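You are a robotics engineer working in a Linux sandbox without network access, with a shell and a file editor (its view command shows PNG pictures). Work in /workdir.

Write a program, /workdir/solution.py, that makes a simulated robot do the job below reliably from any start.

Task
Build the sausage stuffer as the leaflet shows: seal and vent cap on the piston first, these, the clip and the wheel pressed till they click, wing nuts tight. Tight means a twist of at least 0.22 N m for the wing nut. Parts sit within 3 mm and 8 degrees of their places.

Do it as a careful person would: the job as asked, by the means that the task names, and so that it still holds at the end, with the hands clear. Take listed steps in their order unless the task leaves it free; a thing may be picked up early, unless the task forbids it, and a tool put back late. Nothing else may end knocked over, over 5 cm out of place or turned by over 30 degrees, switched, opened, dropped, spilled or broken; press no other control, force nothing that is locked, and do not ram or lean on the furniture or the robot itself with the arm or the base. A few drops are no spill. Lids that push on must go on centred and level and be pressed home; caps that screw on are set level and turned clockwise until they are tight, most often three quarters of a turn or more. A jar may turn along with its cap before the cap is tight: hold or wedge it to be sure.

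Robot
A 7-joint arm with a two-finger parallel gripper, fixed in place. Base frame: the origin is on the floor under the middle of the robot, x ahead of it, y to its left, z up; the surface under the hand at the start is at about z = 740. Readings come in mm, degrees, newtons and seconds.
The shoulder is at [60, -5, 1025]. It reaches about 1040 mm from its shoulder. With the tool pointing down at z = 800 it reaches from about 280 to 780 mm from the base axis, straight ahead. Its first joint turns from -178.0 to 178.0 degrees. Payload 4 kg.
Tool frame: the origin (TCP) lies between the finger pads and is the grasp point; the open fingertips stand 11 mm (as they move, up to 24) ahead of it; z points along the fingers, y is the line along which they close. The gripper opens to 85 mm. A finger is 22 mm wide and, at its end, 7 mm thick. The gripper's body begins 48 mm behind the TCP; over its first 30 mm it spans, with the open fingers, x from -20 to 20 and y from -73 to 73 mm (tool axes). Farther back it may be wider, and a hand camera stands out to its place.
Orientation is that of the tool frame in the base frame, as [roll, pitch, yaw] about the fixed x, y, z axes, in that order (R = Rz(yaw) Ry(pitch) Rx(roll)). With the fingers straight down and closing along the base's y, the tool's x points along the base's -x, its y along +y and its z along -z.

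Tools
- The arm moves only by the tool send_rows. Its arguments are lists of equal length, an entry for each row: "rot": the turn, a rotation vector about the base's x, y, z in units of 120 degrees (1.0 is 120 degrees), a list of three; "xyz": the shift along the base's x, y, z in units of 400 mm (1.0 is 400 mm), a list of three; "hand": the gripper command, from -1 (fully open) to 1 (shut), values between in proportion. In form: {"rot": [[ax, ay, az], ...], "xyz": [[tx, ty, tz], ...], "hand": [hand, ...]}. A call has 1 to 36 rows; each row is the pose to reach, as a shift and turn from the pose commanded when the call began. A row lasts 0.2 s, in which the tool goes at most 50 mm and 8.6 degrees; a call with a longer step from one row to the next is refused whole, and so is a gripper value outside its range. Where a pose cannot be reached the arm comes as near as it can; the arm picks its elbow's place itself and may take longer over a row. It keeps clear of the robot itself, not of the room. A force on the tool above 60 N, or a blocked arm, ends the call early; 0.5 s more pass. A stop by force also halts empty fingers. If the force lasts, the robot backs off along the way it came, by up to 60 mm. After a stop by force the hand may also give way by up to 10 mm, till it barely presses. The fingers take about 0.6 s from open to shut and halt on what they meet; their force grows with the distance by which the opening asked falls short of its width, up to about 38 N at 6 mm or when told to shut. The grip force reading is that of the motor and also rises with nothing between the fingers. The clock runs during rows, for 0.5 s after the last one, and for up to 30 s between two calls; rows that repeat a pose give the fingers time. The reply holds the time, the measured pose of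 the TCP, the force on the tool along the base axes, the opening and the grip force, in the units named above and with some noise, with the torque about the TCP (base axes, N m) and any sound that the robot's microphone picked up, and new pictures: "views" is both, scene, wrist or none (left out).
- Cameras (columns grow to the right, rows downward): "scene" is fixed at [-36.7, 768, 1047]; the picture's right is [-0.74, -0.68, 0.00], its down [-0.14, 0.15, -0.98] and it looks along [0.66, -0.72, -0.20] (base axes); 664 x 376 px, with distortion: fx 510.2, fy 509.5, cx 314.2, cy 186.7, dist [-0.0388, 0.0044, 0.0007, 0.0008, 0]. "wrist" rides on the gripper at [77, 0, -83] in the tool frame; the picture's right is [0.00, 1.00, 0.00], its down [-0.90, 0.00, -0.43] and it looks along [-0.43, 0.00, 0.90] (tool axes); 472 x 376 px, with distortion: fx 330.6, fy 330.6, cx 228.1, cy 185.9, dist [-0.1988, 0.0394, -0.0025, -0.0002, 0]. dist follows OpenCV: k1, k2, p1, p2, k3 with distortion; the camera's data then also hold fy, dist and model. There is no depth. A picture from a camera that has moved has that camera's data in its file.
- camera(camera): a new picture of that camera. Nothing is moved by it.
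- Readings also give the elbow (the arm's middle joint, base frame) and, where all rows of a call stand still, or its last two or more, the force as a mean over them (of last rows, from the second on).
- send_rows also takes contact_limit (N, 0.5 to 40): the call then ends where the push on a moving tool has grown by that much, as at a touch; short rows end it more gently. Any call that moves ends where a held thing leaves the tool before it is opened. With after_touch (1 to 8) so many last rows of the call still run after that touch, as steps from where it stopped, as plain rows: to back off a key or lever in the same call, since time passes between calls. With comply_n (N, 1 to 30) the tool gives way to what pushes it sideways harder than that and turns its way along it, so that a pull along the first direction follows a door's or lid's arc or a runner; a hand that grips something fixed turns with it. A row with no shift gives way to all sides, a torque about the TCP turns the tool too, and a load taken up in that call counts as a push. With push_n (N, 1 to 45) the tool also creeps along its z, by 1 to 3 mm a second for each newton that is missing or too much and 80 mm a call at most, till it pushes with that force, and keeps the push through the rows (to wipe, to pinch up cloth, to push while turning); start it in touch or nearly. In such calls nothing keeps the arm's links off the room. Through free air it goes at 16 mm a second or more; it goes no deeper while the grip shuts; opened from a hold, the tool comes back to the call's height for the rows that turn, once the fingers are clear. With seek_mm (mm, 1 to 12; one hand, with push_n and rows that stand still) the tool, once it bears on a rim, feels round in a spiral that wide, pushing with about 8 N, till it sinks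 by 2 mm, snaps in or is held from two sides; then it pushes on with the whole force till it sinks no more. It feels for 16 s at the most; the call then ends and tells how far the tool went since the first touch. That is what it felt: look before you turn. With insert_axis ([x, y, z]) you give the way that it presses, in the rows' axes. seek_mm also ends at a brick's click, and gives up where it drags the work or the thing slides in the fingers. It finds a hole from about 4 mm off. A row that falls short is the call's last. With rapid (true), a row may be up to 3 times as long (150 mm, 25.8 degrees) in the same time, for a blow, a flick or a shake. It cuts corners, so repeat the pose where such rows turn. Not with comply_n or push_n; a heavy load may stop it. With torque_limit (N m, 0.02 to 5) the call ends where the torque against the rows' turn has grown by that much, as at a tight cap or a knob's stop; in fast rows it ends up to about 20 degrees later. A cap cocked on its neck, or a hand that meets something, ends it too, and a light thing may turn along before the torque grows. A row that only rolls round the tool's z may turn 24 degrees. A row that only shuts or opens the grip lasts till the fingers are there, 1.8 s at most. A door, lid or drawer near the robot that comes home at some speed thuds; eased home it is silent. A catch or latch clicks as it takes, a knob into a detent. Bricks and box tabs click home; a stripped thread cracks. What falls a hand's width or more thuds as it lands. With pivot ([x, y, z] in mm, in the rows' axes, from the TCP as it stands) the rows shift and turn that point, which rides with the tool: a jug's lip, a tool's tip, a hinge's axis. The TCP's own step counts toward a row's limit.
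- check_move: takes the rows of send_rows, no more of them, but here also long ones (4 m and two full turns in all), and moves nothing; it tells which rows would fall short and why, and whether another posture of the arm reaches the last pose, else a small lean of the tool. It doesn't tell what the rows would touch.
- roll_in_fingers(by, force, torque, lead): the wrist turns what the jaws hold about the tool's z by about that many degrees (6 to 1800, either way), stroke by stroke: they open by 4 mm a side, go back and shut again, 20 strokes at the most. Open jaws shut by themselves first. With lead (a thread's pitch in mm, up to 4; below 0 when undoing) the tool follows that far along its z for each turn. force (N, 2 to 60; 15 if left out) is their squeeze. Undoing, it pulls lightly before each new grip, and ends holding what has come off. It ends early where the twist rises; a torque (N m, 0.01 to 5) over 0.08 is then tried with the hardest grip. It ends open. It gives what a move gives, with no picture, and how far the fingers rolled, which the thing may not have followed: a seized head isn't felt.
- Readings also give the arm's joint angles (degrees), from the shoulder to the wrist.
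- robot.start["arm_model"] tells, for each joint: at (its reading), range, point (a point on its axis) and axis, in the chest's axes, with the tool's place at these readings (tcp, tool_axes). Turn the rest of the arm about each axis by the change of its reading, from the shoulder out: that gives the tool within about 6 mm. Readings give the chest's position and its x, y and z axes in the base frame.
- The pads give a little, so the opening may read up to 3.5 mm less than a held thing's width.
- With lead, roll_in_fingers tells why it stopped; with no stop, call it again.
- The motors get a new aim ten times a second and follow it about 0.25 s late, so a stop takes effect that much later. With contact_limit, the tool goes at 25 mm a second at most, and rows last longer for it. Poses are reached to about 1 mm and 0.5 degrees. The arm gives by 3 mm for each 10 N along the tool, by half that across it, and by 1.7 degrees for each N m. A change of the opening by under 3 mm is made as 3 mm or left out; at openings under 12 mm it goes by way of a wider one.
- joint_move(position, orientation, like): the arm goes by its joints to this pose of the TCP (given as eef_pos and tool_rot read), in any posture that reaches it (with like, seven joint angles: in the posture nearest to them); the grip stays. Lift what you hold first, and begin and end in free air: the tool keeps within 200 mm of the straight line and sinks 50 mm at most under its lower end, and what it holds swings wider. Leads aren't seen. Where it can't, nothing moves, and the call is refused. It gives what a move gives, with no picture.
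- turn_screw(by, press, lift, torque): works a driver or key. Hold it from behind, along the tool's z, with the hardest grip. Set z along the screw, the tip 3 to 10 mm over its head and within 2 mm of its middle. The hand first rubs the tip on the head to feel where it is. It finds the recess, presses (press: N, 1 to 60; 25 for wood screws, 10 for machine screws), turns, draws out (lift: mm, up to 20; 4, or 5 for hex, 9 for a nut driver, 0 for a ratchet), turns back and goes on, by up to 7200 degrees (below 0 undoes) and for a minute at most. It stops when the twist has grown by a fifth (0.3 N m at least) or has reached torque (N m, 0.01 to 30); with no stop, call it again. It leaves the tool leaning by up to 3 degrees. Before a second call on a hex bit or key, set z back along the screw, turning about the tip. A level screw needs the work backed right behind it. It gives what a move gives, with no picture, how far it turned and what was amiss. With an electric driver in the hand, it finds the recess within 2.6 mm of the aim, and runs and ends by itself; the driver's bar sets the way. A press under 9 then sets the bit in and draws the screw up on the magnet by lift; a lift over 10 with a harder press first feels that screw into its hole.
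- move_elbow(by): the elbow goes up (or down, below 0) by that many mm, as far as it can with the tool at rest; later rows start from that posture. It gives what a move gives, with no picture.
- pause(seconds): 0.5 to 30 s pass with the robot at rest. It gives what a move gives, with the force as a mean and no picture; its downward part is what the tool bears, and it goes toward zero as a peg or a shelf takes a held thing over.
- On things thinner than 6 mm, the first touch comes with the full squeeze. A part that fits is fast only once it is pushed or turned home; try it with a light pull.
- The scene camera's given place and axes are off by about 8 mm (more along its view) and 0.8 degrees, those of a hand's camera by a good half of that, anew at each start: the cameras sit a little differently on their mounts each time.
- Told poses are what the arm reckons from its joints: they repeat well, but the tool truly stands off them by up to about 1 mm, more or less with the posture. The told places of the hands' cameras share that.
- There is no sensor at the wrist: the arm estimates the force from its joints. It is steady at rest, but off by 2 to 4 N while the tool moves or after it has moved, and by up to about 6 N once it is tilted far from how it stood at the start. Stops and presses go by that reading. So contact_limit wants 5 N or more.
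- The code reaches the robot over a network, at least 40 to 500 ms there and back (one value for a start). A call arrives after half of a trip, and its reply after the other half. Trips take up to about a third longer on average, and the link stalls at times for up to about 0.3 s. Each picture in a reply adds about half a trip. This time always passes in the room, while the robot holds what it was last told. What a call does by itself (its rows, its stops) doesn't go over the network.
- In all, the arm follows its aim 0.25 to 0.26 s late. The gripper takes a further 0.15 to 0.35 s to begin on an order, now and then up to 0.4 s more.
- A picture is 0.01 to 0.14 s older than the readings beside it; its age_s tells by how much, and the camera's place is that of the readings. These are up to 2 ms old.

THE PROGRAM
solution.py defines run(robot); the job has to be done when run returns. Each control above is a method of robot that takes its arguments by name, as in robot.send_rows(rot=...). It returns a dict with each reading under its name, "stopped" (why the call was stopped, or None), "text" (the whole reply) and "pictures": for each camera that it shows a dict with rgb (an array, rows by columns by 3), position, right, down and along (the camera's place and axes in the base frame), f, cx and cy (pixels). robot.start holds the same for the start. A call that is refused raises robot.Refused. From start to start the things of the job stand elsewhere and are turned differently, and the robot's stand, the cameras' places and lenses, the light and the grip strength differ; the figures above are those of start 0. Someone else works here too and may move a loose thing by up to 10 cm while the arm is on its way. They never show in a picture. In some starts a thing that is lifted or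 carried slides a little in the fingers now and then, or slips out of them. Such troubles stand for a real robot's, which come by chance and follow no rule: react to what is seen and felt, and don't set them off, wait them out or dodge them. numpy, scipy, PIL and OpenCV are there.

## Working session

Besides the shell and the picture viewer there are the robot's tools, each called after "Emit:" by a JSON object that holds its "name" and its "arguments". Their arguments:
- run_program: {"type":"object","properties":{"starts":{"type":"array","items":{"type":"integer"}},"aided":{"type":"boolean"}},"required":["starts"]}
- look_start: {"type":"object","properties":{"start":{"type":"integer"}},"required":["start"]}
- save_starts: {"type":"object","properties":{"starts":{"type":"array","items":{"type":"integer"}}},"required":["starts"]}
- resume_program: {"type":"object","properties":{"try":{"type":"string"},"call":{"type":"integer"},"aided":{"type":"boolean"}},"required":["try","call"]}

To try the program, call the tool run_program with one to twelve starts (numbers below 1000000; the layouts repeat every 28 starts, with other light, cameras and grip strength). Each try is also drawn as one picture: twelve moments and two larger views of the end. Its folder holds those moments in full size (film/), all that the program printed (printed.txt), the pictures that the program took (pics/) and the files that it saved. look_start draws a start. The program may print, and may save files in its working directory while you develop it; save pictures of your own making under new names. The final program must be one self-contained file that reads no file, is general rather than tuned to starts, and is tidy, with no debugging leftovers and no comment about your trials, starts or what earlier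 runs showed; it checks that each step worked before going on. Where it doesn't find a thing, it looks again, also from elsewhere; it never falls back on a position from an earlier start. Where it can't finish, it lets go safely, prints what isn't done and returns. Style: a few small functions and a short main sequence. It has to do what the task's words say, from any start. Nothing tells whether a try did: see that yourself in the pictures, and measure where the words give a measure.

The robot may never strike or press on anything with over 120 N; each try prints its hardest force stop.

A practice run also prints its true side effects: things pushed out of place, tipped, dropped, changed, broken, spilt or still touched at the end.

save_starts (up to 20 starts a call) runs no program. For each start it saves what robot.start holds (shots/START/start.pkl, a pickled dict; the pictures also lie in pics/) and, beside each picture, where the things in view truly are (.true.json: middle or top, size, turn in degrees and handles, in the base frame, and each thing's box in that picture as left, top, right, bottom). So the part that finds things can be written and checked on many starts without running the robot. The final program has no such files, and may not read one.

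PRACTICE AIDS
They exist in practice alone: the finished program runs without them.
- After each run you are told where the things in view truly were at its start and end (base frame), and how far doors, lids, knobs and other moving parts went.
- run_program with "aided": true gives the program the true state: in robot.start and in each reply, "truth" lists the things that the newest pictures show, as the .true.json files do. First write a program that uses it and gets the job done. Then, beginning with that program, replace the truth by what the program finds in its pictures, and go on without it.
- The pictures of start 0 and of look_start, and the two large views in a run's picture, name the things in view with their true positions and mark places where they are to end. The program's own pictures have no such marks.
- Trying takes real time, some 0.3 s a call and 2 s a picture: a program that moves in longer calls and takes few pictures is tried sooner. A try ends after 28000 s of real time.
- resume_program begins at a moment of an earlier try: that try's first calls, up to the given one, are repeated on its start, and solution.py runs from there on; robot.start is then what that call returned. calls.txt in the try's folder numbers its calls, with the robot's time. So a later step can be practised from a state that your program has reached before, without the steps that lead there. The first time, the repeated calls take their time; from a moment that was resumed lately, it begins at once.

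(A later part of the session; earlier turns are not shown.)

```bash
cd /workdir; cat src/d_vision.py src/e_search.py
```

```text
# ---------------------------------------------------------------- pictures

class Shot:
    """A picture of the hand camera. Things in it are pairs of a mesh and a pose."""

    def __init__(self, picture, tool, gap):
        self.picture, self.tool, self.fingers = picture, tool, (gripper(round(gap), False), tool)
        self.image = cv2.GaussianBlur(picture['rgb'].astype(np.float32), (0, 0), 0.7)
        self.camera = np.eye(4)
        self.camera[:3] = np.transpose([picture[key] for key in ('right', 'down', 'along', 'position')])

    def pixels(self, points, pose=np.eye(4)):
        """Where points, given in a frame with that pose, lie in the picture."""
        points = put(inv(self.camera) @ pose, points)
        x, y = np.moveaxis(np.clip(points[..., :2] / np.maximum(points[..., 2:], 1), -1.2, 1.2), -1, 0)
        p, (k1, k2, p1, p2, _) = self.picture, self.picture['dist']
        r = x * x + y * y
        gain = 1 + k1 * r + k2 * r * r
        return np.stack([p['cx'] + p['f'] * (x * gain + 2 * p1 * x * y + p2 * (r + 2 * x * x)),
                         p['cy'] + p['fy'] * (y * gain + p1 * (r + 2 * y * y) + 2 * p2 * x * y)], -1)

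    def shows(self, pixels):
        return ((pixels > 3) & (pixels < np.array(self.image.shape[1::-1]) - 4)).all(-1)

    def cover(self, things, margin=2):
        """The mask of the pixels that the things cover."""
        mask = np.zeros(self.image.shape[:2], np.uint8)
        for mesh, pose in things:
            for quad in self.pixels(mesh.quads, pose).round().astype(np.int32):
                cv2.fillConvexPoly(mask, quad, 1)
        return cv2.dilate(mask, np.ones((2 * margin + 1,) * 2)) > 0

    def coloured(self, colour, table):
        """The mask of the pixels that have this colour."""
        r, g, b = np.moveaxis(np.log((cv2.GaussianBlur(self.image, (0, 0), 0.7) + 6) / (table + 6)), -1, 0)
        return np.all([(low < tone) & (tone < high) for tone, (low, high) in zip((r - g, b - g, g), colour)], 0)

    def edges(self, mesh, pose, others):
        """The mesh's visible edge points, their pixels and the edges' normals in the picture."""
        eye = put(inv(pose), self.camera[:3, 3])
        scale = norm(eye) / self.picture['f']
        points, along = mesh.outline(eye, 3 * scale)
        pixels = self.pixels(points, pose)
        along = self.pixels(points + along * scale, pose) - pixels
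        seen = self.shows(pixels) & (norm(along, axis=1) > 0.3)
        for blind, at in (self.fingers, (mesh, pose), *others):
            seen[seen] = ~blind.hides(put(inv(at), self.camera[:3, 3]), put(inv(at) @ pose, points[seen]))
        return points[seen], pixels[seen], along[seen, ::-1] * (1, -1) / norm(along[seen], axis=1, keepdims=True)

    @cached_property
    def grain(self):
        """For each pixel, the doubled angle of its gradient as a vector, whose length nears 1 on an edge."""
        y, x = np.gradient(self.image, axis=(0, 1)) / np.sqrt(self.image.mean(2, keepdims=True) + 20)
        xx, xy, yy = (cv2.GaussianBlur(term.sum(2), (0, 0), 0.6) for term in (x * x, x * y, y * y))
        return np.dstack([xx - yy, 2 * xy]) * (~self.cover([self.fingers]) / (xx + yy + 0.15))[..., None]

    def rate(self, pixels, normals):
        """How clearly an edge with that normal lies at each pixel (up to 1)."""
        x, y = normals.T
        return (sample(self.grain, pixels) * np.c_[x * x - y * y, 2 * x * y]).sum(-1)

    def seek(self, pixels, normals, reach):
        """How far along each normal the likeliest edge lies, and how strong it is."""
        marks = np.arange(-reach - 1, reach + 1.1, 0.5)
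        lines = pixels[:, None] + marks[:, None] * normals[:, None]
        shade = np.mean([sample(self.image, lines + normals[:, None, ::-1] * (side, -side), cv2.INTER_CUBIC)
                         for side in (-1.2, 0, 1.2)], 0)
        slope = norm(shade[:, 2:] - shade[:, :-2], axis=2) / np.sqrt(shade[:, 1:-1].mean(2).clip(0) + 20)
        a, b, c, marks = slope[:, :-2], slope[:, 1:-1], slope[:, 2:], marks[2:-2]
        merit = np.where((b >= a) & (b > c), np.sqrt(b) * np.exp(-(marks / reach) ** 2), 0)
        best = np.arange(len(pixels)), merit.argmax(1)
        a, b, c = a[best], b[best], c[best]
        return marks[best[1]] + (a - c) / np.minimum(a - 2 * b + c, -1e-6) / 4, np.where(merit[best] > 0, b, 0)


def sample(image, pixels, kind=cv2.INTER_LINEAR):
    """The image's values at a table of pixels; zero outside it."""
    return cv2.remap(image.astype(np.float32), pixels.astype(np.float32), None, kind)


def scan(mesh, pose, shots, others, shifts):
    """For each of the shifts, how many of the mesh's edges it puts on those of the pictures."""
    merit = -norm(shifts, axis=1) / 10
    for shot in shots:
        points, _, normals = shot.edges(mesh, pose, others)
        if len(points):
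            merit += shot.rate(shot.pixels(put(pose, points) + shifts[:, None]), normals).sum(1)
    return merit


def fit(mesh, shots, others, place, spread, start, reaches):
    """Finds the numbers x, each about zero within its spread, at which the mesh's edges at the pose place(x, shot)
    lie on those of the pictures. Also tells what share of its edges were found there."""
    x = np.divide(start, np.maximum(spread, 1e-6))
    for reach in reaches:
        rows = [np.zeros((0, len(x) + 2))]
        for shot in shots:
            points, pixels, normals = shot.edges(mesh, place(x * spread, shot), others)
            if len(points):
                nudged = (place((x + dx) * spread, shot) for dx in np.eye(len(x)) / 100)
                slopes = [100 * ((shot.pixels(points, pose) - pixels) * normals).sum(1) for pose in nudged]
                rows.append(np.column_stack([*slopes, *shot.seek(pixels, normals, reach)]))
        *slopes, offsets, strengths = np.vstack(rows).T
        slopes, trust, step = np.array(slopes), np.minimum(strengths / 0.6, 1) ** 2, 0 * x
        for k in range(6):
            weights = trust / (1 + ((offsets - step @ slopes) / (reach / (3 + k) + 0.15)) ** 2) / 4
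            step = np.linalg.solve(slopes * weights @ slopes.T + np.eye(len(x)), slopes * weights @ offsets - x)
        x += step
    return x * spread, (trust * np.exp(-(offsets - step @ slopes) ** 2)).sum() / (len(trust) + 10)


SLIDING = 20, 20, 0, 0, 0, 20            # how far a part can be off on the table: along x, y, z and about them
SLIPPING = 2.5, 0.3, 2.5, 1, 4, 1        # the same in the fingers, in the tool's axes
FINE = 4, 3, 2, 2


def align(mesh, pose, shots, others, spread=SLIDING, axes=None):
    """The pose near the given one that the pictures show, and how well they show it (0 to 1)."""
    axes = frame(pose[:3, 3]) if axes is None else axes
    shots = [shot for shot in shots if shot.shows(shot.pixels(mesh.corners, pose)).any()]

    def place(x, shot=None):
        return axes @ twist(x) @ inv(axes) @ pose
    shifts = grid(*(np.arange(-8, 9) if s > 2 else [0] for s in spread[:3])).reshape(-1, 3)
    turns = grid(*((0, -2, 2, -4, 4, -6, 6) if s > 3 else [0] for s in spread[3:])).reshape(-1, 3)
    merits = np.array([scan(mesh, place(np.r_[0, 0, 0, turn]), shots, others, shifts @ axes[:3, :3].T) for turn in turns])
    turn, shift = np.unravel_index(merits.argmax(), merits.shape)
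    starts = {(0,) * 6, (*shifts[shift], *turns[turn])}
    x, match = max((fit(mesh, shots, others, place, spread, start, FINE) for start in starts), key=lambda found: found[1])
    return place(x), match * (1.4 if mesh.clear else 1)


def calibrate(pose, shots):
    """The stand's pose, and the error in the camera's told place, from views of the stand."""
    def place(x, shot):
        return shot.camera @ inv(twist(x[6:])) @ inv(shot.camera) @ moved(pose, x[:6])
    x, match = fit(STAND.mesh, shots, [], place, SLIDING + (8, 8, 8, 1, 1, 1), np.zeros(12), (14, 12, 10, 8, 6) + FINE)
    return moved(pose, x[:6]), twist(x[6:]), match


def orient(part, pose, shots, others):
    """The pose turned about the vertical so that one of the part's marks lies where the pictures show it."""
    def merit(mark, pose):
        seen = [(shot, *shot.edges(mark, pose, [(part.mesh, pose), *others])[1:]) for shot in shots]
        return sum((shot.rate(pixels[None], normals) - 0.25).sum() for shot, pixels, normals in seen if len(pixels))
    return max(product(part.marks, (pose @ spin(angle) for angle in range(0, 360, 3))), key=lambda pair: merit(*pair))[1]


def hollow(pose, shots):
    """How much darker than its rim the middle of the lying cap's end is: over 0.7 at a hole, and just 0.7 if unseen."""
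    shot = min(shots, key=lambda shot: put(inv(pose), shot.camera[:3, 3])[2])
    eye = put(inv(pose), shot.camera[:3, 3])
    if -eye[2] < 0.45 * norm(eye):
        return 0.7
    face = grid(np.arange(-2.5, 2.6, 0.5), np.arange(-6, 6.1, 0.5), [0])[:, :, 0]
    blue = cv2.blur(sample(shot.image, shot.pixels(face, pose))[..., 2], (3, 3)) + 4
    return np.log(np.minimum(blue[:, :8].max(1), blue[:, -8:].max(1)) / blue[:, 9:-9].min(1)).max()
# ---------------------------------------------------------------- searching the table

CORNER, CELLS = np.array([150, -500]), (900, 1400)           # of the table's maps, whose cells are 1 mm wide


def plane(height, middle=CORNER, radius=np.inf):
    """Points 2 mm apart at that height above the table: all over it, or around a middle."""
    low, high = np.maximum(CORNER, middle[:2] - radius), np.minimum(CORNER + CELLS, middle[:2] + radius)
    return grid(np.arange(low[0], high[0], 2), np.arange(low[1], high[1], 2), [TABLE + height])[:, :, 0]


def table_colour(shots):
    """The commonest colour ahead of the robot."""
    ahead = plane(0, np.array([590, 200]), 200)[::3, ::3]
    colours = np.vstack([sample(shot.image, shot.pixels(ahead))[shot.shows(shot.pixels(ahead))] for shot in shots])
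    tints = np.log(colours[:, ::2] + 6) - np.log(colours[:, 1:2] + 6)
    counts, *marks = np.histogram2d(*tints.T, bins=[np.arange(-1, 1, 0.04)] * 2)
    peak = [mark[k] + 0.02 for mark, k in zip(marks, np.unravel_index(counts.argmax(), counts.shape))]
    return np.median(colours[norm(tints - peak, axis=1) < 0.06], axis=0)


def spot(part, shots, others, table, middle=CORNER, radius=np.inf, riders=()):
    """The likeliest poses of the part, with how well its colour fills its outline and the table's surrounds it."""
    body = put(part.rest, part.mesh.surface(1.5))
    body = body[body[:, 2] < 26]
    centre = (body.min(0) + body.max(0)) / 2
    points, sums = plane(centre[2], middle, radius), 0
    for shot in shots:
        own = np.any([shot.coloured(piece.colour, table) for piece in (part, *riders)], 0)
        masks = own, shot.coloured(GREEN, table), np.ones(own.shape)
        sums += sample(np.dstack(masks) * ~shot.cover([shot.fingers, *others])[..., None], shot.pixels(points))
    own, green, _ = np.moveaxis(2 * sums / (sums[..., 2:] + 0.1) - 1, -1, 0)
    yaws, merits = range(0, 360, 360 if part in (SEAL, PISTON, WHEEL) else 10), []
    for yaw in yaws:
        half = int(norm(body - centre, axis=1).max() / 2) + 8
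        inside = np.zeros((2 * half + 1,) * 2, np.float32)
        inside[tuple((put(spin(yaw), body - centre)[:, :2] / 2 + half).round().astype(int).T)] = 1
        halo = cv2.dilate(inside, np.ones((13, 13))) - cv2.dilate(inside, np.ones((5, 5)))
        merits.append(cv2.filter2D(own, -1, inside / inside.sum()) + cv2.filter2D(green / 3 - own, -1, halo / halo.sum()))
    merits = np.array(merits) / 2.33
    for _ in range(3):
        turn, x, y = np.unravel_index(merits.argmax(), merits.shape)
        for k in range(turn, turn - len(yaws), -3):
            if k == turn or merits[k, x, y] > max(0.5, merits[turn, x, y] - 0.12):
                yield frame(points[x, y], (0, 0, yaws[k])) @ frame(-centre) @ part.rest, merits[turn, x, y]
        merits[:, norm(points - points[x, y], axis=2) < 25] = -1


def chart(shots, things, table):
    """A height map of what else stands on the table: each spot is as high as no picture sees past it."""
    def seen(masks, level):
        return np.any([sample(mask, shot.pixels(plane(level))) > 0.5 for mask, shot in zip(masks, shots)], 0)
    greens = [cv2.morphologyEx(np.uint8(shot.coloured(GREEN, table) & ~shot.cover([shot.fingers])), cv2.MORPH_OPEN, np.ones((3, 3)))
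              for shot in shots]
    outlines, _ = cv2.findContours(cv2.erode(np.uint8(seen(greens, 0)), np.ones((9, 9))), cv2.RETR_EXTERNAL, cv2.CHAIN_APPROX_SIMPLE)
    taken = cv2.fillConvexPoly(np.zeros(plane(0).shape[:2], np.uint8), cv2.convexHull(max(outlines, key=cv2.contourArea)), 1)
    heights, clear = TABLE - 1 + np.float32(taken), [green | shot.cover(things, 4) for green, shot in zip(greens, shots)]
    for low, high in pairwise((4, 25, 50, 90, 140, 200, 270)):
        taken = cv2.morphologyEx(taken & ~seen(clear, low), cv2.MORPH_OPEN, np.ones((5, 5)))
        heights[taken > 0] = TABLE + high
    return heights.repeat(2, 0).repeat(2, 1)
```

```bash
cd /workdir; cat src/f_plan.py src/g_scene.py
```

```text
# ---------------------------------------------------------------- room to move

BLOCKED = 100                            # the cost of each loose part that is in the way
SLACK = 16                               # how much wider than a part the fingers come down on it


def cells(points):
    return tuple(np.clip((points[:, :2] - CORNER).round().astype(int), 0, np.subtract(CELLS, 1)).T)


class Room:
    """Height maps of the table with things on it, one with a tight margin and one with a wide one."""

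    def __init__(self, clutter, things, movable):
        heights, owners = clutter.copy(), np.uint8(clutter > TABLE) * 255
        for part, (mesh, pose) in things.items():
            points = put(pose, mesh.surface(1.5))
            np.maximum.at(heights, cells(points), np.float32(points[:, 2]))
            owners[cells(points)] = KIT.index(part) if part in movable else 255
        margin = cv2.getStructuringElement(cv2.MORPH_ELLIPSE, (7, 7))
        self.tight, self.owners = cv2.dilate(heights, margin), cv2.dilate(owners, margin)
        self.wide, self.known = cv2.dilate(heights, np.ones((25, 25))), {}

    def hits(self, points):
        """The movable parts that lie at or above the points; None stands for anything else."""
        owners = self.owners[cells(points)][points[:, 2] < self.tight[cells(points)]]
        return [KIT[k] if 0 < k < len(KIT) else None for k in np.unique(owners)]

    def cost(self, pose, opening, load=None):
        """How awkward it is to bring the hand straight down to the pose; infinite if it cannot be done."""
        key = opening, (pose.round(2) + 0).tobytes()
            self.known[key] = np.inf
            if (worst := strain(pose, cruising(pose, load))) < 1:
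                points = reach_of(pose, opening)
                if None not in (hits := self.hits(points)):
                    near = (points[:, 2] < self.wide[cells(points)] + 8).sum()
                    self.known[key] = worst ** 6 + np.sqrt(near) / 30 + BLOCKED * len(hits)

    def gripping(self, part, pose, grips, slack=SLACK):
        """The cost of each grip on the part at that pose."""
        return np.array([grip.cost + self.cost(pose @ grip.pose, grip.width + slack, put(inv(grip.pose), part.mesh.bounds))
                         for grip in grips])

    def seating(self, part, host):
        """The cost of each way round (rows) and grip (columns) of seating the part on its host at that pose."""
        costs = np.array([self.gripping(part, up(host, part.short) @ seat, part.grips, 10) for seat in seats(part)])
        return costs + (self.tamping(part, host).min() if part.short else 0)

    def tamping(self, part, host):
        return self.gripping(part, up(host, 4) @ part.seat, part.tamps, 0)

    def spots(self, part, shunned):
        """Free places for the part, the best first, away from the shunned point."""
        points = plane(0)[::8, ::8].reshape(-1, 3)
        clearance = cv2.distanceTransform(np.uint8(self.tight == TABLE), cv2.DIST_L2, 5)[cells(points)]
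        slack = np.minimum(clearance, norm(points - shunned, axis=1) - 110)
        slack -= norm(put(part.rest, part.mesh.corners)[:, :2], axis=1).max()
        merit = np.minimum(slack, 45) - abs(norm((points - SHOULDER)[:, :2], axis=1) - 530) / 5
        merit[slack < 8] = -np.inf
        while np.isfinite(merit.max()):
            yield (point := points[merit.argmax()])
            merit[norm(points - point, axis=1) < 45] = -np.inf


def reach_of(pose, opening):
    """Points all over the hand at that pose."""
    return put(pose, gripper(round(min(opening, OPEN))).surface(6))


def seats(part):
    return [part.seat @ spin(way) for way in part.ways]


def cheapest(options, costs, complaint):
    if not np.isfinite(costs).any():
        raise Trouble(complaint)
    return options[np.argmin(costs)]


def viewpoint(room, target, distance, yaw, tilt):
    """A pose from which the hand camera faces the target, as near to the wish as there is room for."""
    wishes = product(range(-135, 181, 45), range(-75, 76, 25), range(-30, 31, 10), (0, 40, 90))
    for roll, turn, lean, back in sorted(wishes, key=lambda wish: norm(np.divide(wish, (130, 25, 8, 50)))):
        view = frame(target) @ hand(heading(*target - SHOULDER) + yaw + turn, tilt + lean) @ twist(np.r_[0, 0, 0, LENS_AXIS * roll])
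        pose = view @ frame(-LENS - LENS_AXIS * (distance + back))
        if room.cost(up(pose, -15), OPEN) < 1 and strain(pose, pose) < 1:
            return pose
    raise Trouble('there is no room to look')


def within_reach(stand):
    """The stand's pose, drawn toward the robot until the hand can work straight down on it."""
    offsets = (put(stand, [(0, 0, 0), (62, 0, 0), (-62, 0, 0)]) - SHOULDER) * (1, 1, 0)
    excess = (norm(offsets, axis=1) - (635, 665, 665)).max()
    return frame(-offsets[0] / norm(offsets[0]) * (excess + 5)) @ stand if excess > 0 else stand


# ---------------------------------------------------------------- keeping track of the parts

FAN = [(460, -15), (460, 10), (460, 35), (460, 58), (700, 50), (700, 33), (700, 16), (700, -1), (700, -18)]
STAND_VIEWS = [(290, 90, 20), (290, 0, 0), (250, 0, 55), (250, -60, 45), (290, -90, 20)]
SEEN = 0.35                              # the least match at which a part counts as seen


class Scene:
    """What the hand camera has shown of the table."""

    def __init__(self, arm):
        self.arm, self.mount, self.table = arm, np.eye(4), None
        self.clutter = np.full(CELLS, TABLE, np.float32)
        self.poses, self.fitted = {}, ()                     # of the loose parts; the parts that sit on their hosts

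    def mesh(self, part):
        return joined(part, self.fitted)

    def things(self, *left_out):
        return {part: (self.mesh(part), pose) for part, pose in self.poses.items() if part not in left_out}

    def room(self, *left_out, fixed=()):
        return Room(self.clutter, self.things(*left_out), set(KIT) - {STAND, *fixed})

    def hemmed(self, part, stand):
        """Tells whether the hand could not get at the part once the stuffer, at that pose, is built up to it."""
        room = Room(self.clutter, {STAND: (joined(STAND, tuple(KIT[1:KIT.index(part)])), stand)}, ())
        return np.isinf(room.gripping(part, self.poses[part], [*part.grips, *part.spares]).min())

    def shoot(self):
        shot = Shot(self.arm.picture(), self.arm.pose, self.arm.gap)
        shot.camera = shot.camera @ self.mount
        return shot

    def look(self, target, distance, yaw, tilt):
        self.arm.rise()
        self.arm.grip(OPEN)
        self.arm.travel(viewpoint(self.room(), target, distance, yaw, tilt))
        return self.shoot()

    def sweep(self, offset):
        """Pictures from high above, all over the table."""
        self.arm.rise()
        self.arm.grip(OPEN)
        shots = []
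        for radius, angle in FAN:
            below = frame((*SHOULDER[:2], TABLE), (0, 0, angle + offset)) @ frame((radius, 0, 0))
            self.arm.travel(below @ hand(0, 25) @ frame(-LENS - LENS_AXIS * 430))
            shots.append(self.shoot())
        return shots

    def adjust(self, shots):
        """Corrects the camera's place, in these and all later pictures, by what they show of the stand."""
        self.poses[STAND], error, match = calibrate(self.poses[STAND], shots)
        if match < 0.4:
            raise Trouble('the stand is not seen clearly')
        self.mount = self.mount @ error
        for shot in shots:
            shot.camera = shot.camera @ error

    def begin(self, attempt):
        """Finds the stand, sets the camera right by it, and finds the other parts."""
        shots = self.sweep(4 * attempt)
        self.table, self.poses = table_colour(shots), {}
        self.poses[STAND] = max((calibrate(pose, shots) for pose, _ in spot(STAND, shots, [], self.table)),
                                key=lambda found: found[2])[0]
        self.adjust(shots)
        self.survey(shots)
        self.adjust(shots + [self.look(put(self.poses[STAND], (0, -10, 60)), *view) for view in STAND_VIEWS])

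    def survey(self, shots):
        """Finds the loose parts anew, and what else is on the table."""
        self.poses = {STAND: self.poses[STAND]}
        for part in BARREL, PISTON, CROSSHEAD, SEAL, WHEEL, NOZZLE, CLIP, CAP, *NUTS:
            if part not in self.fitted:
                self.locate(part, shots, self.poses[STAND][:3, 3], 520)
        self.clutter = chart(shots, self.things().values(), self.table)

    def locate(self, part, shots, middle, radius):
        """Searches the pictures for the part, around the middle; tells whether it is there."""
        others, found = self.things(part).values(), []
        for pose, fill in spot(part, shots, others, self.table, middle, radius, [SEAL, CAP] * (part is PISTON)):
            if fill > 0.4:
                pose, match = align(self.mesh(part), pose, shots, others)
                found += [(fill + match, pose)] * bool(match > SEEN and fill + match > 0.9)
        if found:
            self.poses[part] = max(found, key=lambda entry: entry[0])[1]
        return bool(found)

    def refine(self, part, shots, spread=SLIDING):
        pose, match = align(self.mesh(part), self.poses[part], shots, self.things(part).values(), spread)
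        if match < SEEN:
            raise Trouble(f'the {part.name} is not where it was')
        self.poses[part] = pose

    def glimpse(self, part):
        """A close picture of the part, if it is still at or near its last known place."""
        for distance in (400 if part is STAND else 230, 400) * (part in self.poses):
            middle = np.minimum(put(self.poses[part], part.mesh.bounds.mean(0)), (np.inf, np.inf, TABLE + 25))
            shot = self.look(middle, distance, 0, 30)
            if self.locate(part, [shot], middle, 130):
                return shot

    def find(self, part):
        """Takes a close look at the part, searching the table for it if need be."""
        if not (shot := self.glimpse(part)):
            self.survey(self.sweep(np.random.uniform(-8, 8)))
            if not (shot := self.glimpse(part)):
                raise Trouble(f'the {part.name} is nowhere to be seen')
        middle = put(self.poses[part], (0, 0, 8))
        if part is CAP:
            yaw = (heading(*self.poses[part][:, 2]) - heading(*middle - SHOULDER) + 90) % 180 - 90
            self.refine(part, shots := [shot] + [self.look(middle, 170, yaw, tilt) for tilt in (-15, 65)])
            ends = self.poses[part], self.poses[part] @ frame((0, 0, 16), (180, 0, 0))
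            self.poses[part] = max(ends, key=lambda pose: hollow(pose, shots))
        elif part.marks:
            self.refine(part, shots := [shot] + [self.look(middle, 250, 0, tilt) for tilt in (-10, 60)])
            self.poses[part] = orient(part, self.poses[part], shots, self.things(part).values())
            self.refine(part, shots, (2, 2, 0, 0, 0, 2))

    def confirm(self, part, seat):
        """Tells whether the part is seen on that seat: from where the hand is, or else from elsewhere."""
        self.fitted = tuple(other for other in self.fitted if other is not part)
        loose = dict(self.poses)
        self.poses[part] = pose = up(self.poses[part.host], part.short) @ seat
        for view in (None, (230, 0, 40), (230, 50, 15)):
            shot = self.look(put(pose, part.mesh.corners.mean(0)), *view) if view else self.shoot()
            if align(self.mesh(part), pose, [shot], self.things(part).values(), (1, 1, 5, 1, 1, 5))[1] > SEEN:
                self.fitted += (part,)
                del self.poses[part]
                return True
        self.poses = loose
```

```bash
cd /workdir; cat src/h_fitter.py src/i_main.py; cat dev/log.py; cat build.sh res.sh
```

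```text
# ---------------------------------------------------------------- handling the parts

NUDGES = [(0, 0, 0), (0, 0, 0), (1.2, 0, 0), (-1.2, 0, 0), (0, 1.2, 0), (0, -1.2, 0)]
TIGHT = 0.45                             # N m: what the task asks for, and a margin for the noise of the reading


class Fitter:
    """Carries the parts to their seats and fastens them."""

    def __init__(self, robot):
        self.arm = Arm(robot)
        self.scene = Scene(self.arm)
        self.part = self.held = self.origin = None           # the part in hand, its pose there, and where it was taken
        self.seats, self.clicked = {}, set()                 # the seats chosen for the parts; those that clicked

    def take(self, part, grip):
        """Shuts the fingers on the part, and returns its pose in the tool frame."""
        arm, scene = self.arm, self.scene
        arm.rise()
        arm.grip(grip.width + SLACK)
        arm.travel(up(scene.poses[part] @ grip.pose, 50))
        scene.refine(part, [scene.shoot()], (20, 20, 0, 0, 0, 1 if part.marks else 10))
        goal = scene.poses[part] @ grip.pose
        arm.move(up(goal, 12), contact_limit=12)
        arm.move(goal, within=0.6, contact_limit=10)
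        arm.grip(grip.width - 8)
        if abs(arm.gap - grip.width) > 3.5:
            raise Trouble(f'the fingers missed the {part.name}')
        return twist(change(frame(), inv(arm.pose) @ goal) * (1, 0, 1, 0, 1, 0)) @ inv(grip.pose)

    def pick(self, part, grip):
        self.held = self.take(part, grip)
        self.part, self.origin = part, self.scene.poses[part]
        self.arm.load = put(self.held, part.mesh.bounds)

    def sight(self):
        """Checks whether the part has slid in the fingers, and returns the picture."""
        shot, mesh = self.scene.shoot(), self.scene.mesh(self.part)
        pose, match = align(mesh, shot.tool @ self.held, [shot], [], SLIPPING, shot.tool)
        if match < SEEN:
            raise Trouble(f'the {self.part.name} has shifted in the fingers')
        points, pixels, _ = shot.edges(mesh, shot.tool @ self.held, [])
        if norm(shot.pixels(points, pose) - pixels, axis=1).mean() > 2.5:
            self.held = inv(shot.tool) @ pose
        self.scene.poses[self.part] = shot.tool @ self.held
        return shot

    def release(self):
        self.part = self.arm.load = None
        self.arm.grip(self.arm.gap + 10)
        self.arm.move(up(self.arm.pose, 50))

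    def set_down(self, pose):
        self.arm.travel(up(pose @ inv(self.held), 14))
        self.arm.lower(17)
        self.arm.shift((0, 0, 0.7, 0, 0, 0))
        self.scene.poses[self.part] = pose
        self.release()

    def recover(self):
        """Puts back what the hand holds, or notes where it fell, and gets clear."""
        if self.arm.load is not None:
            self.seats.pop(self.part, None)
            self.set_down(self.origin)
        elif self.part:
            self.scene.poses[self.part] = frame((*self.arm.pose[:2, 3], TABLE)) @ self.part.rest
            self.part = None
        else:
            self.arm.grip(self.arm.gap + 10)
        self.arm.rise()

    def shelve(self, part, use=None, waiting=()):
        """Moves the part to a free place, lying so that use(room, pose) is low; or else what keeps the hand from it."""
        room, grips = self.scene.room(part, fixed=waiting), [*part.grips, *part.spares]
        costs = room.gripping(part, self.scene.poses[part], grips)
        if costs.min() >= BLOCKED:
            grip = cheapest(grips, costs, f'the {part.name} cannot be gripped')
            return self.clear(room.hits(reach_of(self.scene.poses[part] @ grip.pose, grip.width + SLACK)), *waiting, part)
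        grips, costs = zip(*((grip, cost) for grip, cost in zip(grips, costs) if cost < BLOCKED))
        use = use or (lambda room, pose: room.gripping(part, pose, part.grips).min())
        options = []
        for point in islice(room.spots(part, put(within_reach(self.scene.poses[STAND]), (0, -25, 0))), 10):
            for pose in (frame(point, (0, 0, yaw)) @ part.rest for yaw in ROUND):
                if (later := use(room, pose)) < BLOCKED:
                    totals = 2 * later + room.gripping(part, pose, grips) + costs
                    options += [(totals.min(), pose, grips[totals.argmin()])] * bool(totals.min() < BLOCKED)
            if any(option[0] < 5 for option in options):
                break
        _, pose, grip = cheapest(options, [option[0] for option in options], f'there is no place for the {part.name}')
        self.pick(part, grip)
        self.set_down(pose)

    def clear(self, blockers, *waiting):
        """Moves the first of these parts out of the way."""
        self.scene.find(blockers[0])
        self.shelve(blockers[0], waiting=waiting)

    def draw_stand(self, attempt):
        """Slides the stand toward the robot if the hand cannot work straight down on it, and makes room around it."""
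        scene = self.scene
        if attempt:
            scene.find(STAND)
        for _ in range(10):
            start, room = scene.poses[STAND], scene.room(STAND)
            step = change(start, end := within_reach(start))
            if hemmed := [part for part in scene.things(STAND) if scene.hemmed(part, end)]:
                self.clear(hemmed)
                continue
            if norm(step) < 1:
                return
            costs = scene.room().gripping(STAND, start, STAND.grips) + room.gripping(STAND, end, STAND.grips)
            grip = cheapest(STAND.grips, costs, 'the stand cannot be gripped')
            body = np.vstack([STAND.mesh.surface(3), reach_of(grip.pose, grip.width + SLACK)])
            swept = np.vstack([put(moved(start, step * share), body) for share in np.linspace(0, 1 + 10 / norm(step), 8)])
            if blockers := [part for part in room.hits(swept) if part]:
                self.clear(blockers)
                continue
            self.take(STAND, grip)
            self.arm.move(moved(self.arm.pose, step), pace=5)
            self.release()
            scene.poses[STAND] = end
            scene.find(STAND)
        raise Trouble('there is still no room to work')

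    def fetch(self, part):
        """Picks the part up with a grip that can seat it, making room first if need be; returns its seat."""
        scene, host = self.scene, part.host
        for _ in range(7):
            if host is not STAND:
                scene.find(host)
            scene.find(part)
            room = scene.room(part, fixed=[host])
            seating = room.seating(part, scene.poses[host])
            costs = seating + room.gripping(part, scene.poses[part], part.grips)
            if costs.min() < BLOCKED:
                way, grip = np.unravel_index(costs.argmin(), costs.shape)
                self.pick(part, part.grips[grip])
                return seats(part)[way]
            if seating.min() < BLOCKED:
                self.shelve(part, lambda room, pose: (seating + room.gripping(part, pose, part.grips)).min())
            elif host is not STAND:
                self.shelve(host, lambda room, pose: room.seating(SEAL, pose).min() + room.seating(CAP, pose).min())
            else:
                seat, grip = cheapest(list(product(seats(part), part.grips)), seating.ravel(), 'its seat is out of reach')
                self.clear(room.hits(reach_of(up(scene.poses[host], part.short) @ seat @ grip.pose, grip.width + 10)))
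        raise Trouble('there is no room to take it')

    def insert(self, part, seat):
        """Lines the held part up over its seat and lowers it in; returns the force reading in free air."""
        arm, scene = self.arm, self.scene

        def goal(height):
            return up(scene.poses[part.host] @ seat @ inv(self.held), height)
        arm.travel(goal(part.hovers[0]))
        for attempt, nudge in enumerate(NUDGES):
            for height in part.hovers[-1 if attempt else 0:]:
                arm.move(goal(height))
                scene.refine(part.host, [self.sight()], (3, 3, 0, 0, 0, 0.5))
            arm.move(frame(nudge) @ goal(height), within=0.4)
            free = arm.force
            arm.lower(height - part.short + 5)
            arm.bear(min(part.push, 8) or 3, free)
            if part.feels and change(goal(0), arm.pose)[2] > part.jam:
                arm.feel()
            if change(goal(0), arm.pose)[2] < part.jam:
                return free
            arm.move(up(arm.pose, 8))
        raise Trouble('it does not go in')

    def fit(self, part):
        """Brings the part to its seat and lets go of it there."""
        arm = self.arm
        self.seats[part], clicks = self.fetch(part), arm.clicks
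        free = self.insert(part, self.seats[part])
        arm.load = None
        if part.push and arm.clicks == clicks:
            arm.bear(part.push, free)
        if part.short:
            arm.move(up(arm.pose, 1.5), within=1)
        else:
            arm.bear(1, free)
        self.release()
        if arm.clicks > clicks:
            self.clicked.add(part)

    def tamp(self, part):
        """Presses on the seated part with the fingertips until it clicks."""
        arm, scene, host = self.arm, self.scene, part.host
        press = cheapest(part.tamps, scene.room(fixed=KIT).tamping(part, scene.poses[host]), 'there is no room to press it')

        def goal(height):
            return up(scene.poses[host] @ part.seat @ press.pose, height)
        arm.rise()
        arm.grip(press.width)
        arm.travel(goal(35))
        scene.refine(host, [scene.shoot()], (3, 3, 0, 0, 0, 0.5))
        arm.move(goal(9), within=0.5)
        free, clicks = arm.force, arm.clicks
        arm.lower(13)
        arm.bear(34, free)
        arm.move(goal(35))
        if arm.clicks == clicks:
            raise Trouble('it has not clicked')
        self.clicked.add(part)

    def tighten(self, nut):
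        """Turns the nut down its stud, half a turn at a stroke, until it is tight."""
        arm, grip = self.arm, nut.grips[0]
        hold = up(self.scene.poses[STAND] @ self.seats[nut] @ grip.pose, 1)
        arm.grip(46)
        arm.travel(hold)
        snug = False
        for _ in range(24):
            arm.turn(-180 * ((160 - arm.angles[6]) // 180), 20)
            arm.move(hold @ spin(heading(*(inv(hold) @ arm.pose)[:, 0])), within=0.7)
            free = arm.torque
            arm.grip(grip.width - 8)
            if arm.gap < grip.width - 4:
                raise Trouble('the fingers missed it')
            if snug and arm.wring(free + TIGHT):
                arm.grip(46)
                return arm.move(up(arm.pose, 50))
            snug = arm.turn(min(180, arm.angles[6] + 160), 8, torque_limit=TIGHT)
            arm.grip(46)
        raise Trouble('it does not get tight')

    def mount(self, part, attempt):
        """Seats the part, unless it already sits there, and fastens it."""
        if attempt:
            self.scene.find(part.host)
        if not (part in self.seats and self.scene.confirm(part, self.seats[part])):
            self.fit(part)
            if not self.scene.confirm(part, self.seats[part]):
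                raise Trouble('it is not on its seat')
        if part.tamps and part not in self.clicked:
            self.tamp(part)
        if part in NUTS:
            self.tighten(part)


# ---------------------------------------------------------------- the job

def persist(fitter, name, step):
    """Tries a step a few times, getting clear after each failure; tells whether it worked."""
    for attempt in range(5):
        try:
            if attempt:
                fitter.recover()
            step(attempt)
            return True
        except (Trouble, fitter.arm.robot.Refused) as trouble:
            print(f'Trying to {name}: {trouble}.')
    return False


def run(robot):
    fitter = Fitter(robot)
    steps = [(f'fit the {part.name}', partial(fitter.mount, part)) for part in KIT[1:]]
    steps.insert(2, ('bring the stand within reach', fitter.draw_stand))
    steps.insert(0, ('find the parts', fitter.scene.begin))
    while steps and persist(fitter, *steps[0]):
        del steps[0]
    persist(fitter, 'get clear', lambda attempt: fitter.recover())
    print('Not done: ' + ', '.join(name for name, _ in steps) + '.' if steps else 'The sausage stuffer is built.')


# ======== logging add-on
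LOG=open('log.txt','w'); CTX=dict(depth=0,arm=None,fitter=None,n=0,truth=None,meta=[],loud=False,locating=0)
def log(*a):
    print('%4d %6.0f'%(CTX['n'],CTX['arm'].reply['t'] if CTX['arm'] else 0),' '*CTX['depth']+' '.join(map(str,a)),file=LOG,flush=True)
def brief(a):
    if isinstance(a,Part): return a.name+(str(NUTS.index(a)) if a in NUTS else '')
    if isinstance(a,np.ndarray) and a.shape==(4,4): return fmt(a)
    if isinstance(a,Grip): return 'grip(%.0f)'%a.width
    if isinstance(a,(int,float,bool,np.floating,np.bool_)): return '%.4g'%a
    if isinstance(a,np.ndarray) and a.size<7: return vec(a)
    return ''
def trace(cls,name,loud=False,result=False):
    f=getattr(cls,name)
    def g(self,*a,**k):
        if cls is Fitter: CTX['fitter']=self
        log(name,*map(brief,a)); CTX['depth']+=1; was=CTX['loud']; CTX['loud']=loud or was; t=time.process_time()
        try:
            r=f(self,*a,**k)
            if result: log('->',brief(r))
            return r
        except Trouble as e:
            if not getattr(e,'told',0): log('TROUBLE',e); e.told=1
            raise
        finally: CTX['depth']-=1; CTX['loud']=was
    setattr(cls,name,g)
for n in 'take pick set_down recover shelve clear draw_stand fetch insert fit tamp tighten mount release'.split(): trace(Fitter,n)
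for n in 'begin sweep find'.split(): trace(Scene,n)
trace(Scene,'confirm',result=True)
trace(Arm,'bear',True); trace(Arm,'lower',True); trace(Arm,'turn',True); trace(Arm,'wring',True); trace(Arm,'feel',True)
_note=Arm.note
def note(self,o):
    CTX['arm']=self
    try: return _note(self,o)
    finally:
        if CTX['loud'] or o['stopped'] or o.get('heard'): log('.',fmt(self.pose),'F',vec(self.force),'Tz %.2f'%o['ft_torque'][2],'gap',o['finger_gap'],o.get('heard',''),(o['stopped'] or '')[:50],o['text'].split('first touch')[-1][:30].replace('\n',' ') if CTX.get('text') else '')
Arm.note=note
class Enough(Exception): pass
class Counted:
    def __init__(self,robot): self.r=robot; self.start=robot.start; self.Refused=robot.Refused
    def __getattr__(self,name):
        def f(**k):
            CTX['n']+=1
            if CTX['n']>LIMIT: raise Enough
            try: o=getattr(self.r,name)(**k)
            except self.Refused as e: log('REFUSED',name,e,k if name=='joint_move' else '',vec(CTX['arm'].angles)); raise
            if name=='camera': CTX['truth']=o.get('truth')
            return o
        return f
def versus(part,pose):
    c=[t for t in CTX['truth'] or [] if t['name']==TRUE_NAME[part.name]]
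    if not c: return ''
    b=part.mesh.bounds.mean(0); m=put(pose,b); t=min(c,key=lambda t:norm(m-t['centre']))
    return 'est-true %s yaw %.0f/%.0f tilt %s'%(vec(m-t['centre']),heading(*pose[:,0]),t['yaw'],t['tilt'])
def owner(mesh):
    sc=CTX['fitter'].scene if CTX['fitter'] else None
    return next((p for p in KIT if p.mesh is mesh or sc and sc.mesh(p) is mesh),None)
_align=align
def align(mesh,pose,shots,others,*a,**k):
    new,m=_align(mesh,pose,shots,others,*a,**k); p=owner(mesh); CTX['last']=new
    if not CTX['locating']:
        log('align',brief(p),'d',vec(change(pose,new)),'m %.2f'%m,fmt(new),versus(p,new))
        snap(shots,mesh,new,others,p)
    else: CTX['cands'].append('%.2f+%.2f'%(CTX['fill'],m))
    return new,m
def snap(shots,mesh,new,others,p):
    sc=CTX['fitter'].scene
    if len(shots)<4: cv2.imwrite('v%04d_%s.jpg'%(CTX['n'],brief(p).replace(' ','')),np.hstack([overlay(s,[(mesh,new)],others) for s in shots]),[cv2.IMWRITE_JPEG_QUALITY,88])
_spot=spot
def spot(*a):
    for pose,fill in _spot(*a):
        CTX['fill']=fill
        if fill<=.4 and CTX['locating']: CTX['cands'].append('%.2f'%fill)
        yield pose,fill
_locate=Scene.locate
def locate(self,part,shots,*a):
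    CTX['locating']=1; CTX['cands']=[]; old=self.poses.get(part)
    r=_locate(self,part,shots,*a); CTX['locating']=0
    log('locate',brief(part),' '.join(CTX['cands']),*([fmt(self.poses[part]),versus(part,self.poses[part]) if len(shots)==1 else ''] if r else ['NOT FOUND']))
    if r: snap(shots,self.mesh(part),self.poses[part],self.things(part).values(),part)
    return r
Scene.locate=locate
_sight=Fitter.sight
def sight(self):
    old=self.held; s=_sight(self); p,u,_=s.edges(self.scene.mesh(self.part),s.tool@old,[])
    log('SIGHT',brief(self.part),'px %.1f'%norm(s.pixels(p,CTX['last'])-u,axis=1).mean(),'old',versus(self.part,s.tool@old),'fit',versus(self.part,CTX['last'])); return s
Fitter.sight=sight
_feel=Arm.feel
def feel(self):
    CTX['text']=1
    try: return _feel(self)
    finally: CTX['text']=0
Arm.feel=feel
_hollow=hollow
def hollow(pose,shots):
    r=_hollow(pose,shots); log('hollow %.2f'%r,fmt(pose)); return r
_cal=calibrate
def calibrate(pose,shots):
    r=_cal(pose,shots); log('calibrate',fmt(r[0]),vec(change(np.eye(4),r[1])),'m %.2f'%r[2]); return r
_shoot=Scene.shoot
def shoot(self):
    s=_shoot(self); f=CTX['fitter']
    CTX['meta'].append(dict(n=CTX['n'],pic={k:v for k,v in s.picture.items() if k!='rgb'},tool=s.tool,gap=self.arm.gap,mount=self.mount,table=self.table,truth=CTX['truth'],
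        poses={KIT.index(p):T for p,T in self.poses.items()},fitted=[KIT.index(p) for p in self.fitted],held=f.held,part=KIT.index(f.part) if f.part else None))
    pickle.dump(CTX['meta'],open('meta.pkl','wb'))
    return s
Scene.shoot=shoot
_init=Fitter.__init__
def init(self,robot):
    CTX['fitter']=self; _init(self,robot)
    if STATE:
        sc=self.scene; S=pickle.loads(zlib.decompress(base64.b64decode(STATE))); CTX['n']=CTX['from']=S['n']
        sc.mount,sc.table,sc.clutter=S['mount'],S['table'],np.float32(S['clutter']).repeat(2,0).repeat(2,1); sc.poses={KIT[k]:T for k,T in S['poses'].items()}
        sc.fitted=tuple(KIT[k] for k in S['fitted']); self.seats={KIT[k]:T for k,T in S['seats'].items()}; self.clicked={KIT[k] for k in S['clicked']}; self.arm.opening=S['opening']; CTX['skip']=S['step']
Fitter.__init__=init
_persist=persist
def persist(fitter,name,step):
    sc=fitter.scene; CTX['step']=CTX.get('step',-1)+1
    if CTX['step']<CTX.get('skip',0): return True
    pickle.dump(dict(step=CTX['step'],n=CTX['n'],mount=sc.mount,table=sc.table,clutter=np.uint16(sc.clutter[::2,::2]),poses={KIT.index(p):T for p,T in sc.poses.items()},fitted=[KIT.index(p) for p in sc.fitted],
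        seats={KIT.index(p):T for p,T in fitter.seats.items()},clicked=[KIT.index(p) for p in fitter.clicked],opening=fitter.arm.opening),open('state_%04d.pkl'%CTX['n'],'wb'))
    log('=====',name,'cpu %.0f'%time.process_time())
    return _persist(fitter,name,step)
import zlib,base64,warnings; warnings.filterwarnings('ignore',message='Gimbal')
LIMIT=1500; STATE=None; _run=run
def run(robot):
    try: _run(Counted(robot))
    except Enough: print('cut at the call limit')
    log('end cpu %.0f'%time.process_time())
#!/bin/sh
# build.sh [addon]: solution.py from the sections, with a development add-on if given
cd /workdir; cat src/*.py dev/dbg.py > dev/lib.py
if [ -n "$1" ]; then cat dev/lib.py "$@" > solution.py; else cat src/*.py > solution.py; fi
python3 -m py_compile solution.py
#!/bin/sh
# res.sh state.pkl limit: a build that resumes from a saved state
cd /workdir; python3 -c "
import zlib,base64,sys
print('STATE=%r; LIMIT=$2'%base64.b64encode(zlib.compress(open('$1','rb').read())))" > tmp/state.py
./build.sh dev/log.py tmp/state.py $3
```

View /workdir/start0/pics/000_scene.png

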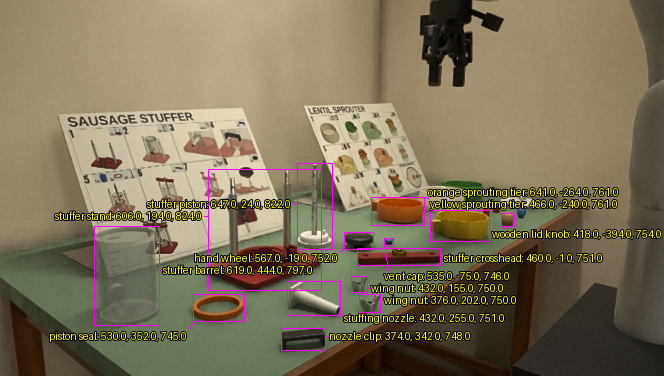

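```bash
cd /workdir; ls runs | tail -20; for d in runs/027_*; do echo "== $d"; cat $d/printed.txt | head -12; done; cat dev/dbg.py | head -60
```

```text
024_start0
025_start0
025_start1
025_start11
025_start13
025_start2
025_start4
026_start11
027_start10
027_start12
027_start13
027_start14
027_start15
027_start16
027_start2
027_start3
027_start5
027_start6
027_start7
027_start8
== runs/027_start10
Trying to fit the seal: it has not clicked.
Trying to fit the wing nut: the fingers missed it.
The sausage stuffer is built.
== runs/027_start12
Trying to fit the vent cap: the vent cap has shifted in the fingers.
Trying to fit the vent cap: it slipped out of the fingers.
Trying to fit the vent cap: the vent cap is nowhere to be seen.
Trying to fit the vent cap: the vent cap is nowhere to be seen.
Trying to fit the vent cap: the vent cap is nowhere to be seen.
Not done: fit the vent cap, bring the stand within reach, fit the barrel, fit the nozzle, fit the clip, fit the piston, fit the crosshead, fit the wing nut, fit the wing nut, fit the wheel.
== runs/027_start13
The sausage stuffer is built.
== runs/027_start14
Trying to fit the barrel: there is no room to look.
Trying to fit the barrel: there is no room to look.
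Trying to fit the barrel: there is no room to look.
Trying to fit the barrel: there is no room to look.
Trying to fit the barrel: there is no room to look.
Not done: fit the barrel, fit the nozzle, fit the clip, fit the piston, fit the crosshead, fit the wing nut, fit the wing nut, fit the wheel.
== runs/027_start15
The sausage stuffer is built.
== runs/027_start16
Trying to fit the barrel: there is no room to look.
Trying to fit the barrel: there is no room to look.
Trying to fit the barrel: there is no room to look.
Trying to fit the barrel: there is no room to look.
Trying to fit the barrel: there is no room to look.
Not done: fit the barrel, fit the nozzle, fit the clip, fit the piston, fit the crosshead, fit the wing nut, fit the wing nut, fit the wheel.
== runs/027_start2
Trying to fit the nozzle: the nozzle has shifted in the fingers.
Trying to fit the clip: the clip is not where it was.
The sausage stuffer is built.
== runs/027_start3
The sausage stuffer is built.
== runs/027_start5
Trying to fit the seal: the piston is not where it was.
Trying to fit the seal: it slipped out of the fingers.
Trying to fit the seal: it has not clicked.
Trying to fit the seal: it has not clicked.
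Trying to fit the seal: it has not clicked.
Not done: fit the seal, fit the vent cap, bring the stand within reach, fit the barrel, fit the nozzle, fit the clip, fit the piston, fit the crosshead, fit the wing nut, fit the wing nut, fit the wheel.
== runs/027_start6
Trying to fit the nozzle: the nozzle has shifted in the fingers.
Trying to fit the nozzle: the nozzle has shifted in the fingers.
Trying to fit the nozzle: the nozzle has shifted in the fingers.
Trying to fit the nozzle: the nozzle has shifted in the fingers.
Trying to fit the nozzle: the nozzle has shifted in the fingers.
Not done: fit the nozzle, fit the clip, fit the piston, fit the crosshead, fit the wing nut, fit the wing nut, fit the wheel.
== runs/027_start7
Trying to fit the crosshead: the crosshead is not where it was.
The sausage stuffer is built.
== runs/027_start8
Trying to fit the clip: the clip is not where it was.
The sausage stuffer is built.


# ======== development helpers
import pickle, time, json, sys
TRUE_NAME={'stand':'stuffer stand','piston':'stuffer piston','seal':'piston seal','vent cap':'vent cap','barrel':'stuffer barrel','nozzle':'stuffing nozzle','clip':'nozzle clip','crosshead':'stuffer crosshead','wing nut':'wing nut','wheel':'hand wheel'}
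def true_poses(T):
    out={}
    for p in KIT:
        c=[t for t in T if t['name']==TRUE_NAME[p.name]]
        if p in NUTS: c=sorted(c,key=lambda t:t['centre'][1])[NUTS.index(p):]
        if not c: continue
        t=c[0]; off={'stand':9,'barrel':5.5,'nozzle':33.7}.get(p.name,0)
        out[p]=frame((*t['centre'][:2],TABLE),(0,0,t['yaw']))@frame((0,off,0))@p.rest
    return out
def true_clutter(T):
    H=np.full(CELLS,TABLE,np.float32)
    for t in T:
        if t['name']=='stuffer stand':
            x,y=(np.array(t['centre'][:2])-CORNER).astype(int); H[x+150:x+300,y-215:y+215]=1005
        elif t['name'] not in TRUE_NAME.values() and t['name']!='leaflet':
            x,y=(np.array(t['centre'][:2])-CORNER).astype(int); r=int(max(t['size'][:2])/2); H[x-r:x+r,max(0,y-r):max(0,y+r)]=t['foot_top_z'][1]
    return H
def fmt(T): return '[%.1f %.1f %.1f | %.1f %.1f %.1f]'%(*T[:3,3],*Rotation.from_matrix(T[:3,:3]).as_euler('xyz',degrees=True))
def vec(v,n=1): return '('+' '.join('%.*f'%(n,x) for x in v)+')'
def overlay(shot,things,others=(),scale=2):
    im=(255*(shot.picture['rgb'][:,:,::-1]/255.)**.75).astype(np.uint8); im=cv2.resize(im,None,fx=scale,fy=scale,interpolation=cv2.INTER_CUBIC)
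    things=list(things)
    for k,(m,T) in enumerate(things):
        for u in shot.edges(m,T,list(others))[1]: cv2.circle(im,tuple(np.round((u+.5)*scale-.5).astype(int)),0,(255,255,0),2 if scale>2 else 1)
    return im
def tile(ims,cols,f='/workdir/tmp/a.png'):
    H=max(i.shape[0] for i in ims);W=max(i.shape[1] for i in ims)
    ims=[np.pad(i,((0,H-i.shape[0]+2),(0,W-i.shape[1]+2),(0,0))) for i in ims]
    while len(ims)%cols: ims.append(np.zeros_like(ims[0]))
    cv2.imwrite(f,np.vstack([np.hstack(ims[i:i+cols]) for i in range(0,len(ims),cols)]))
```

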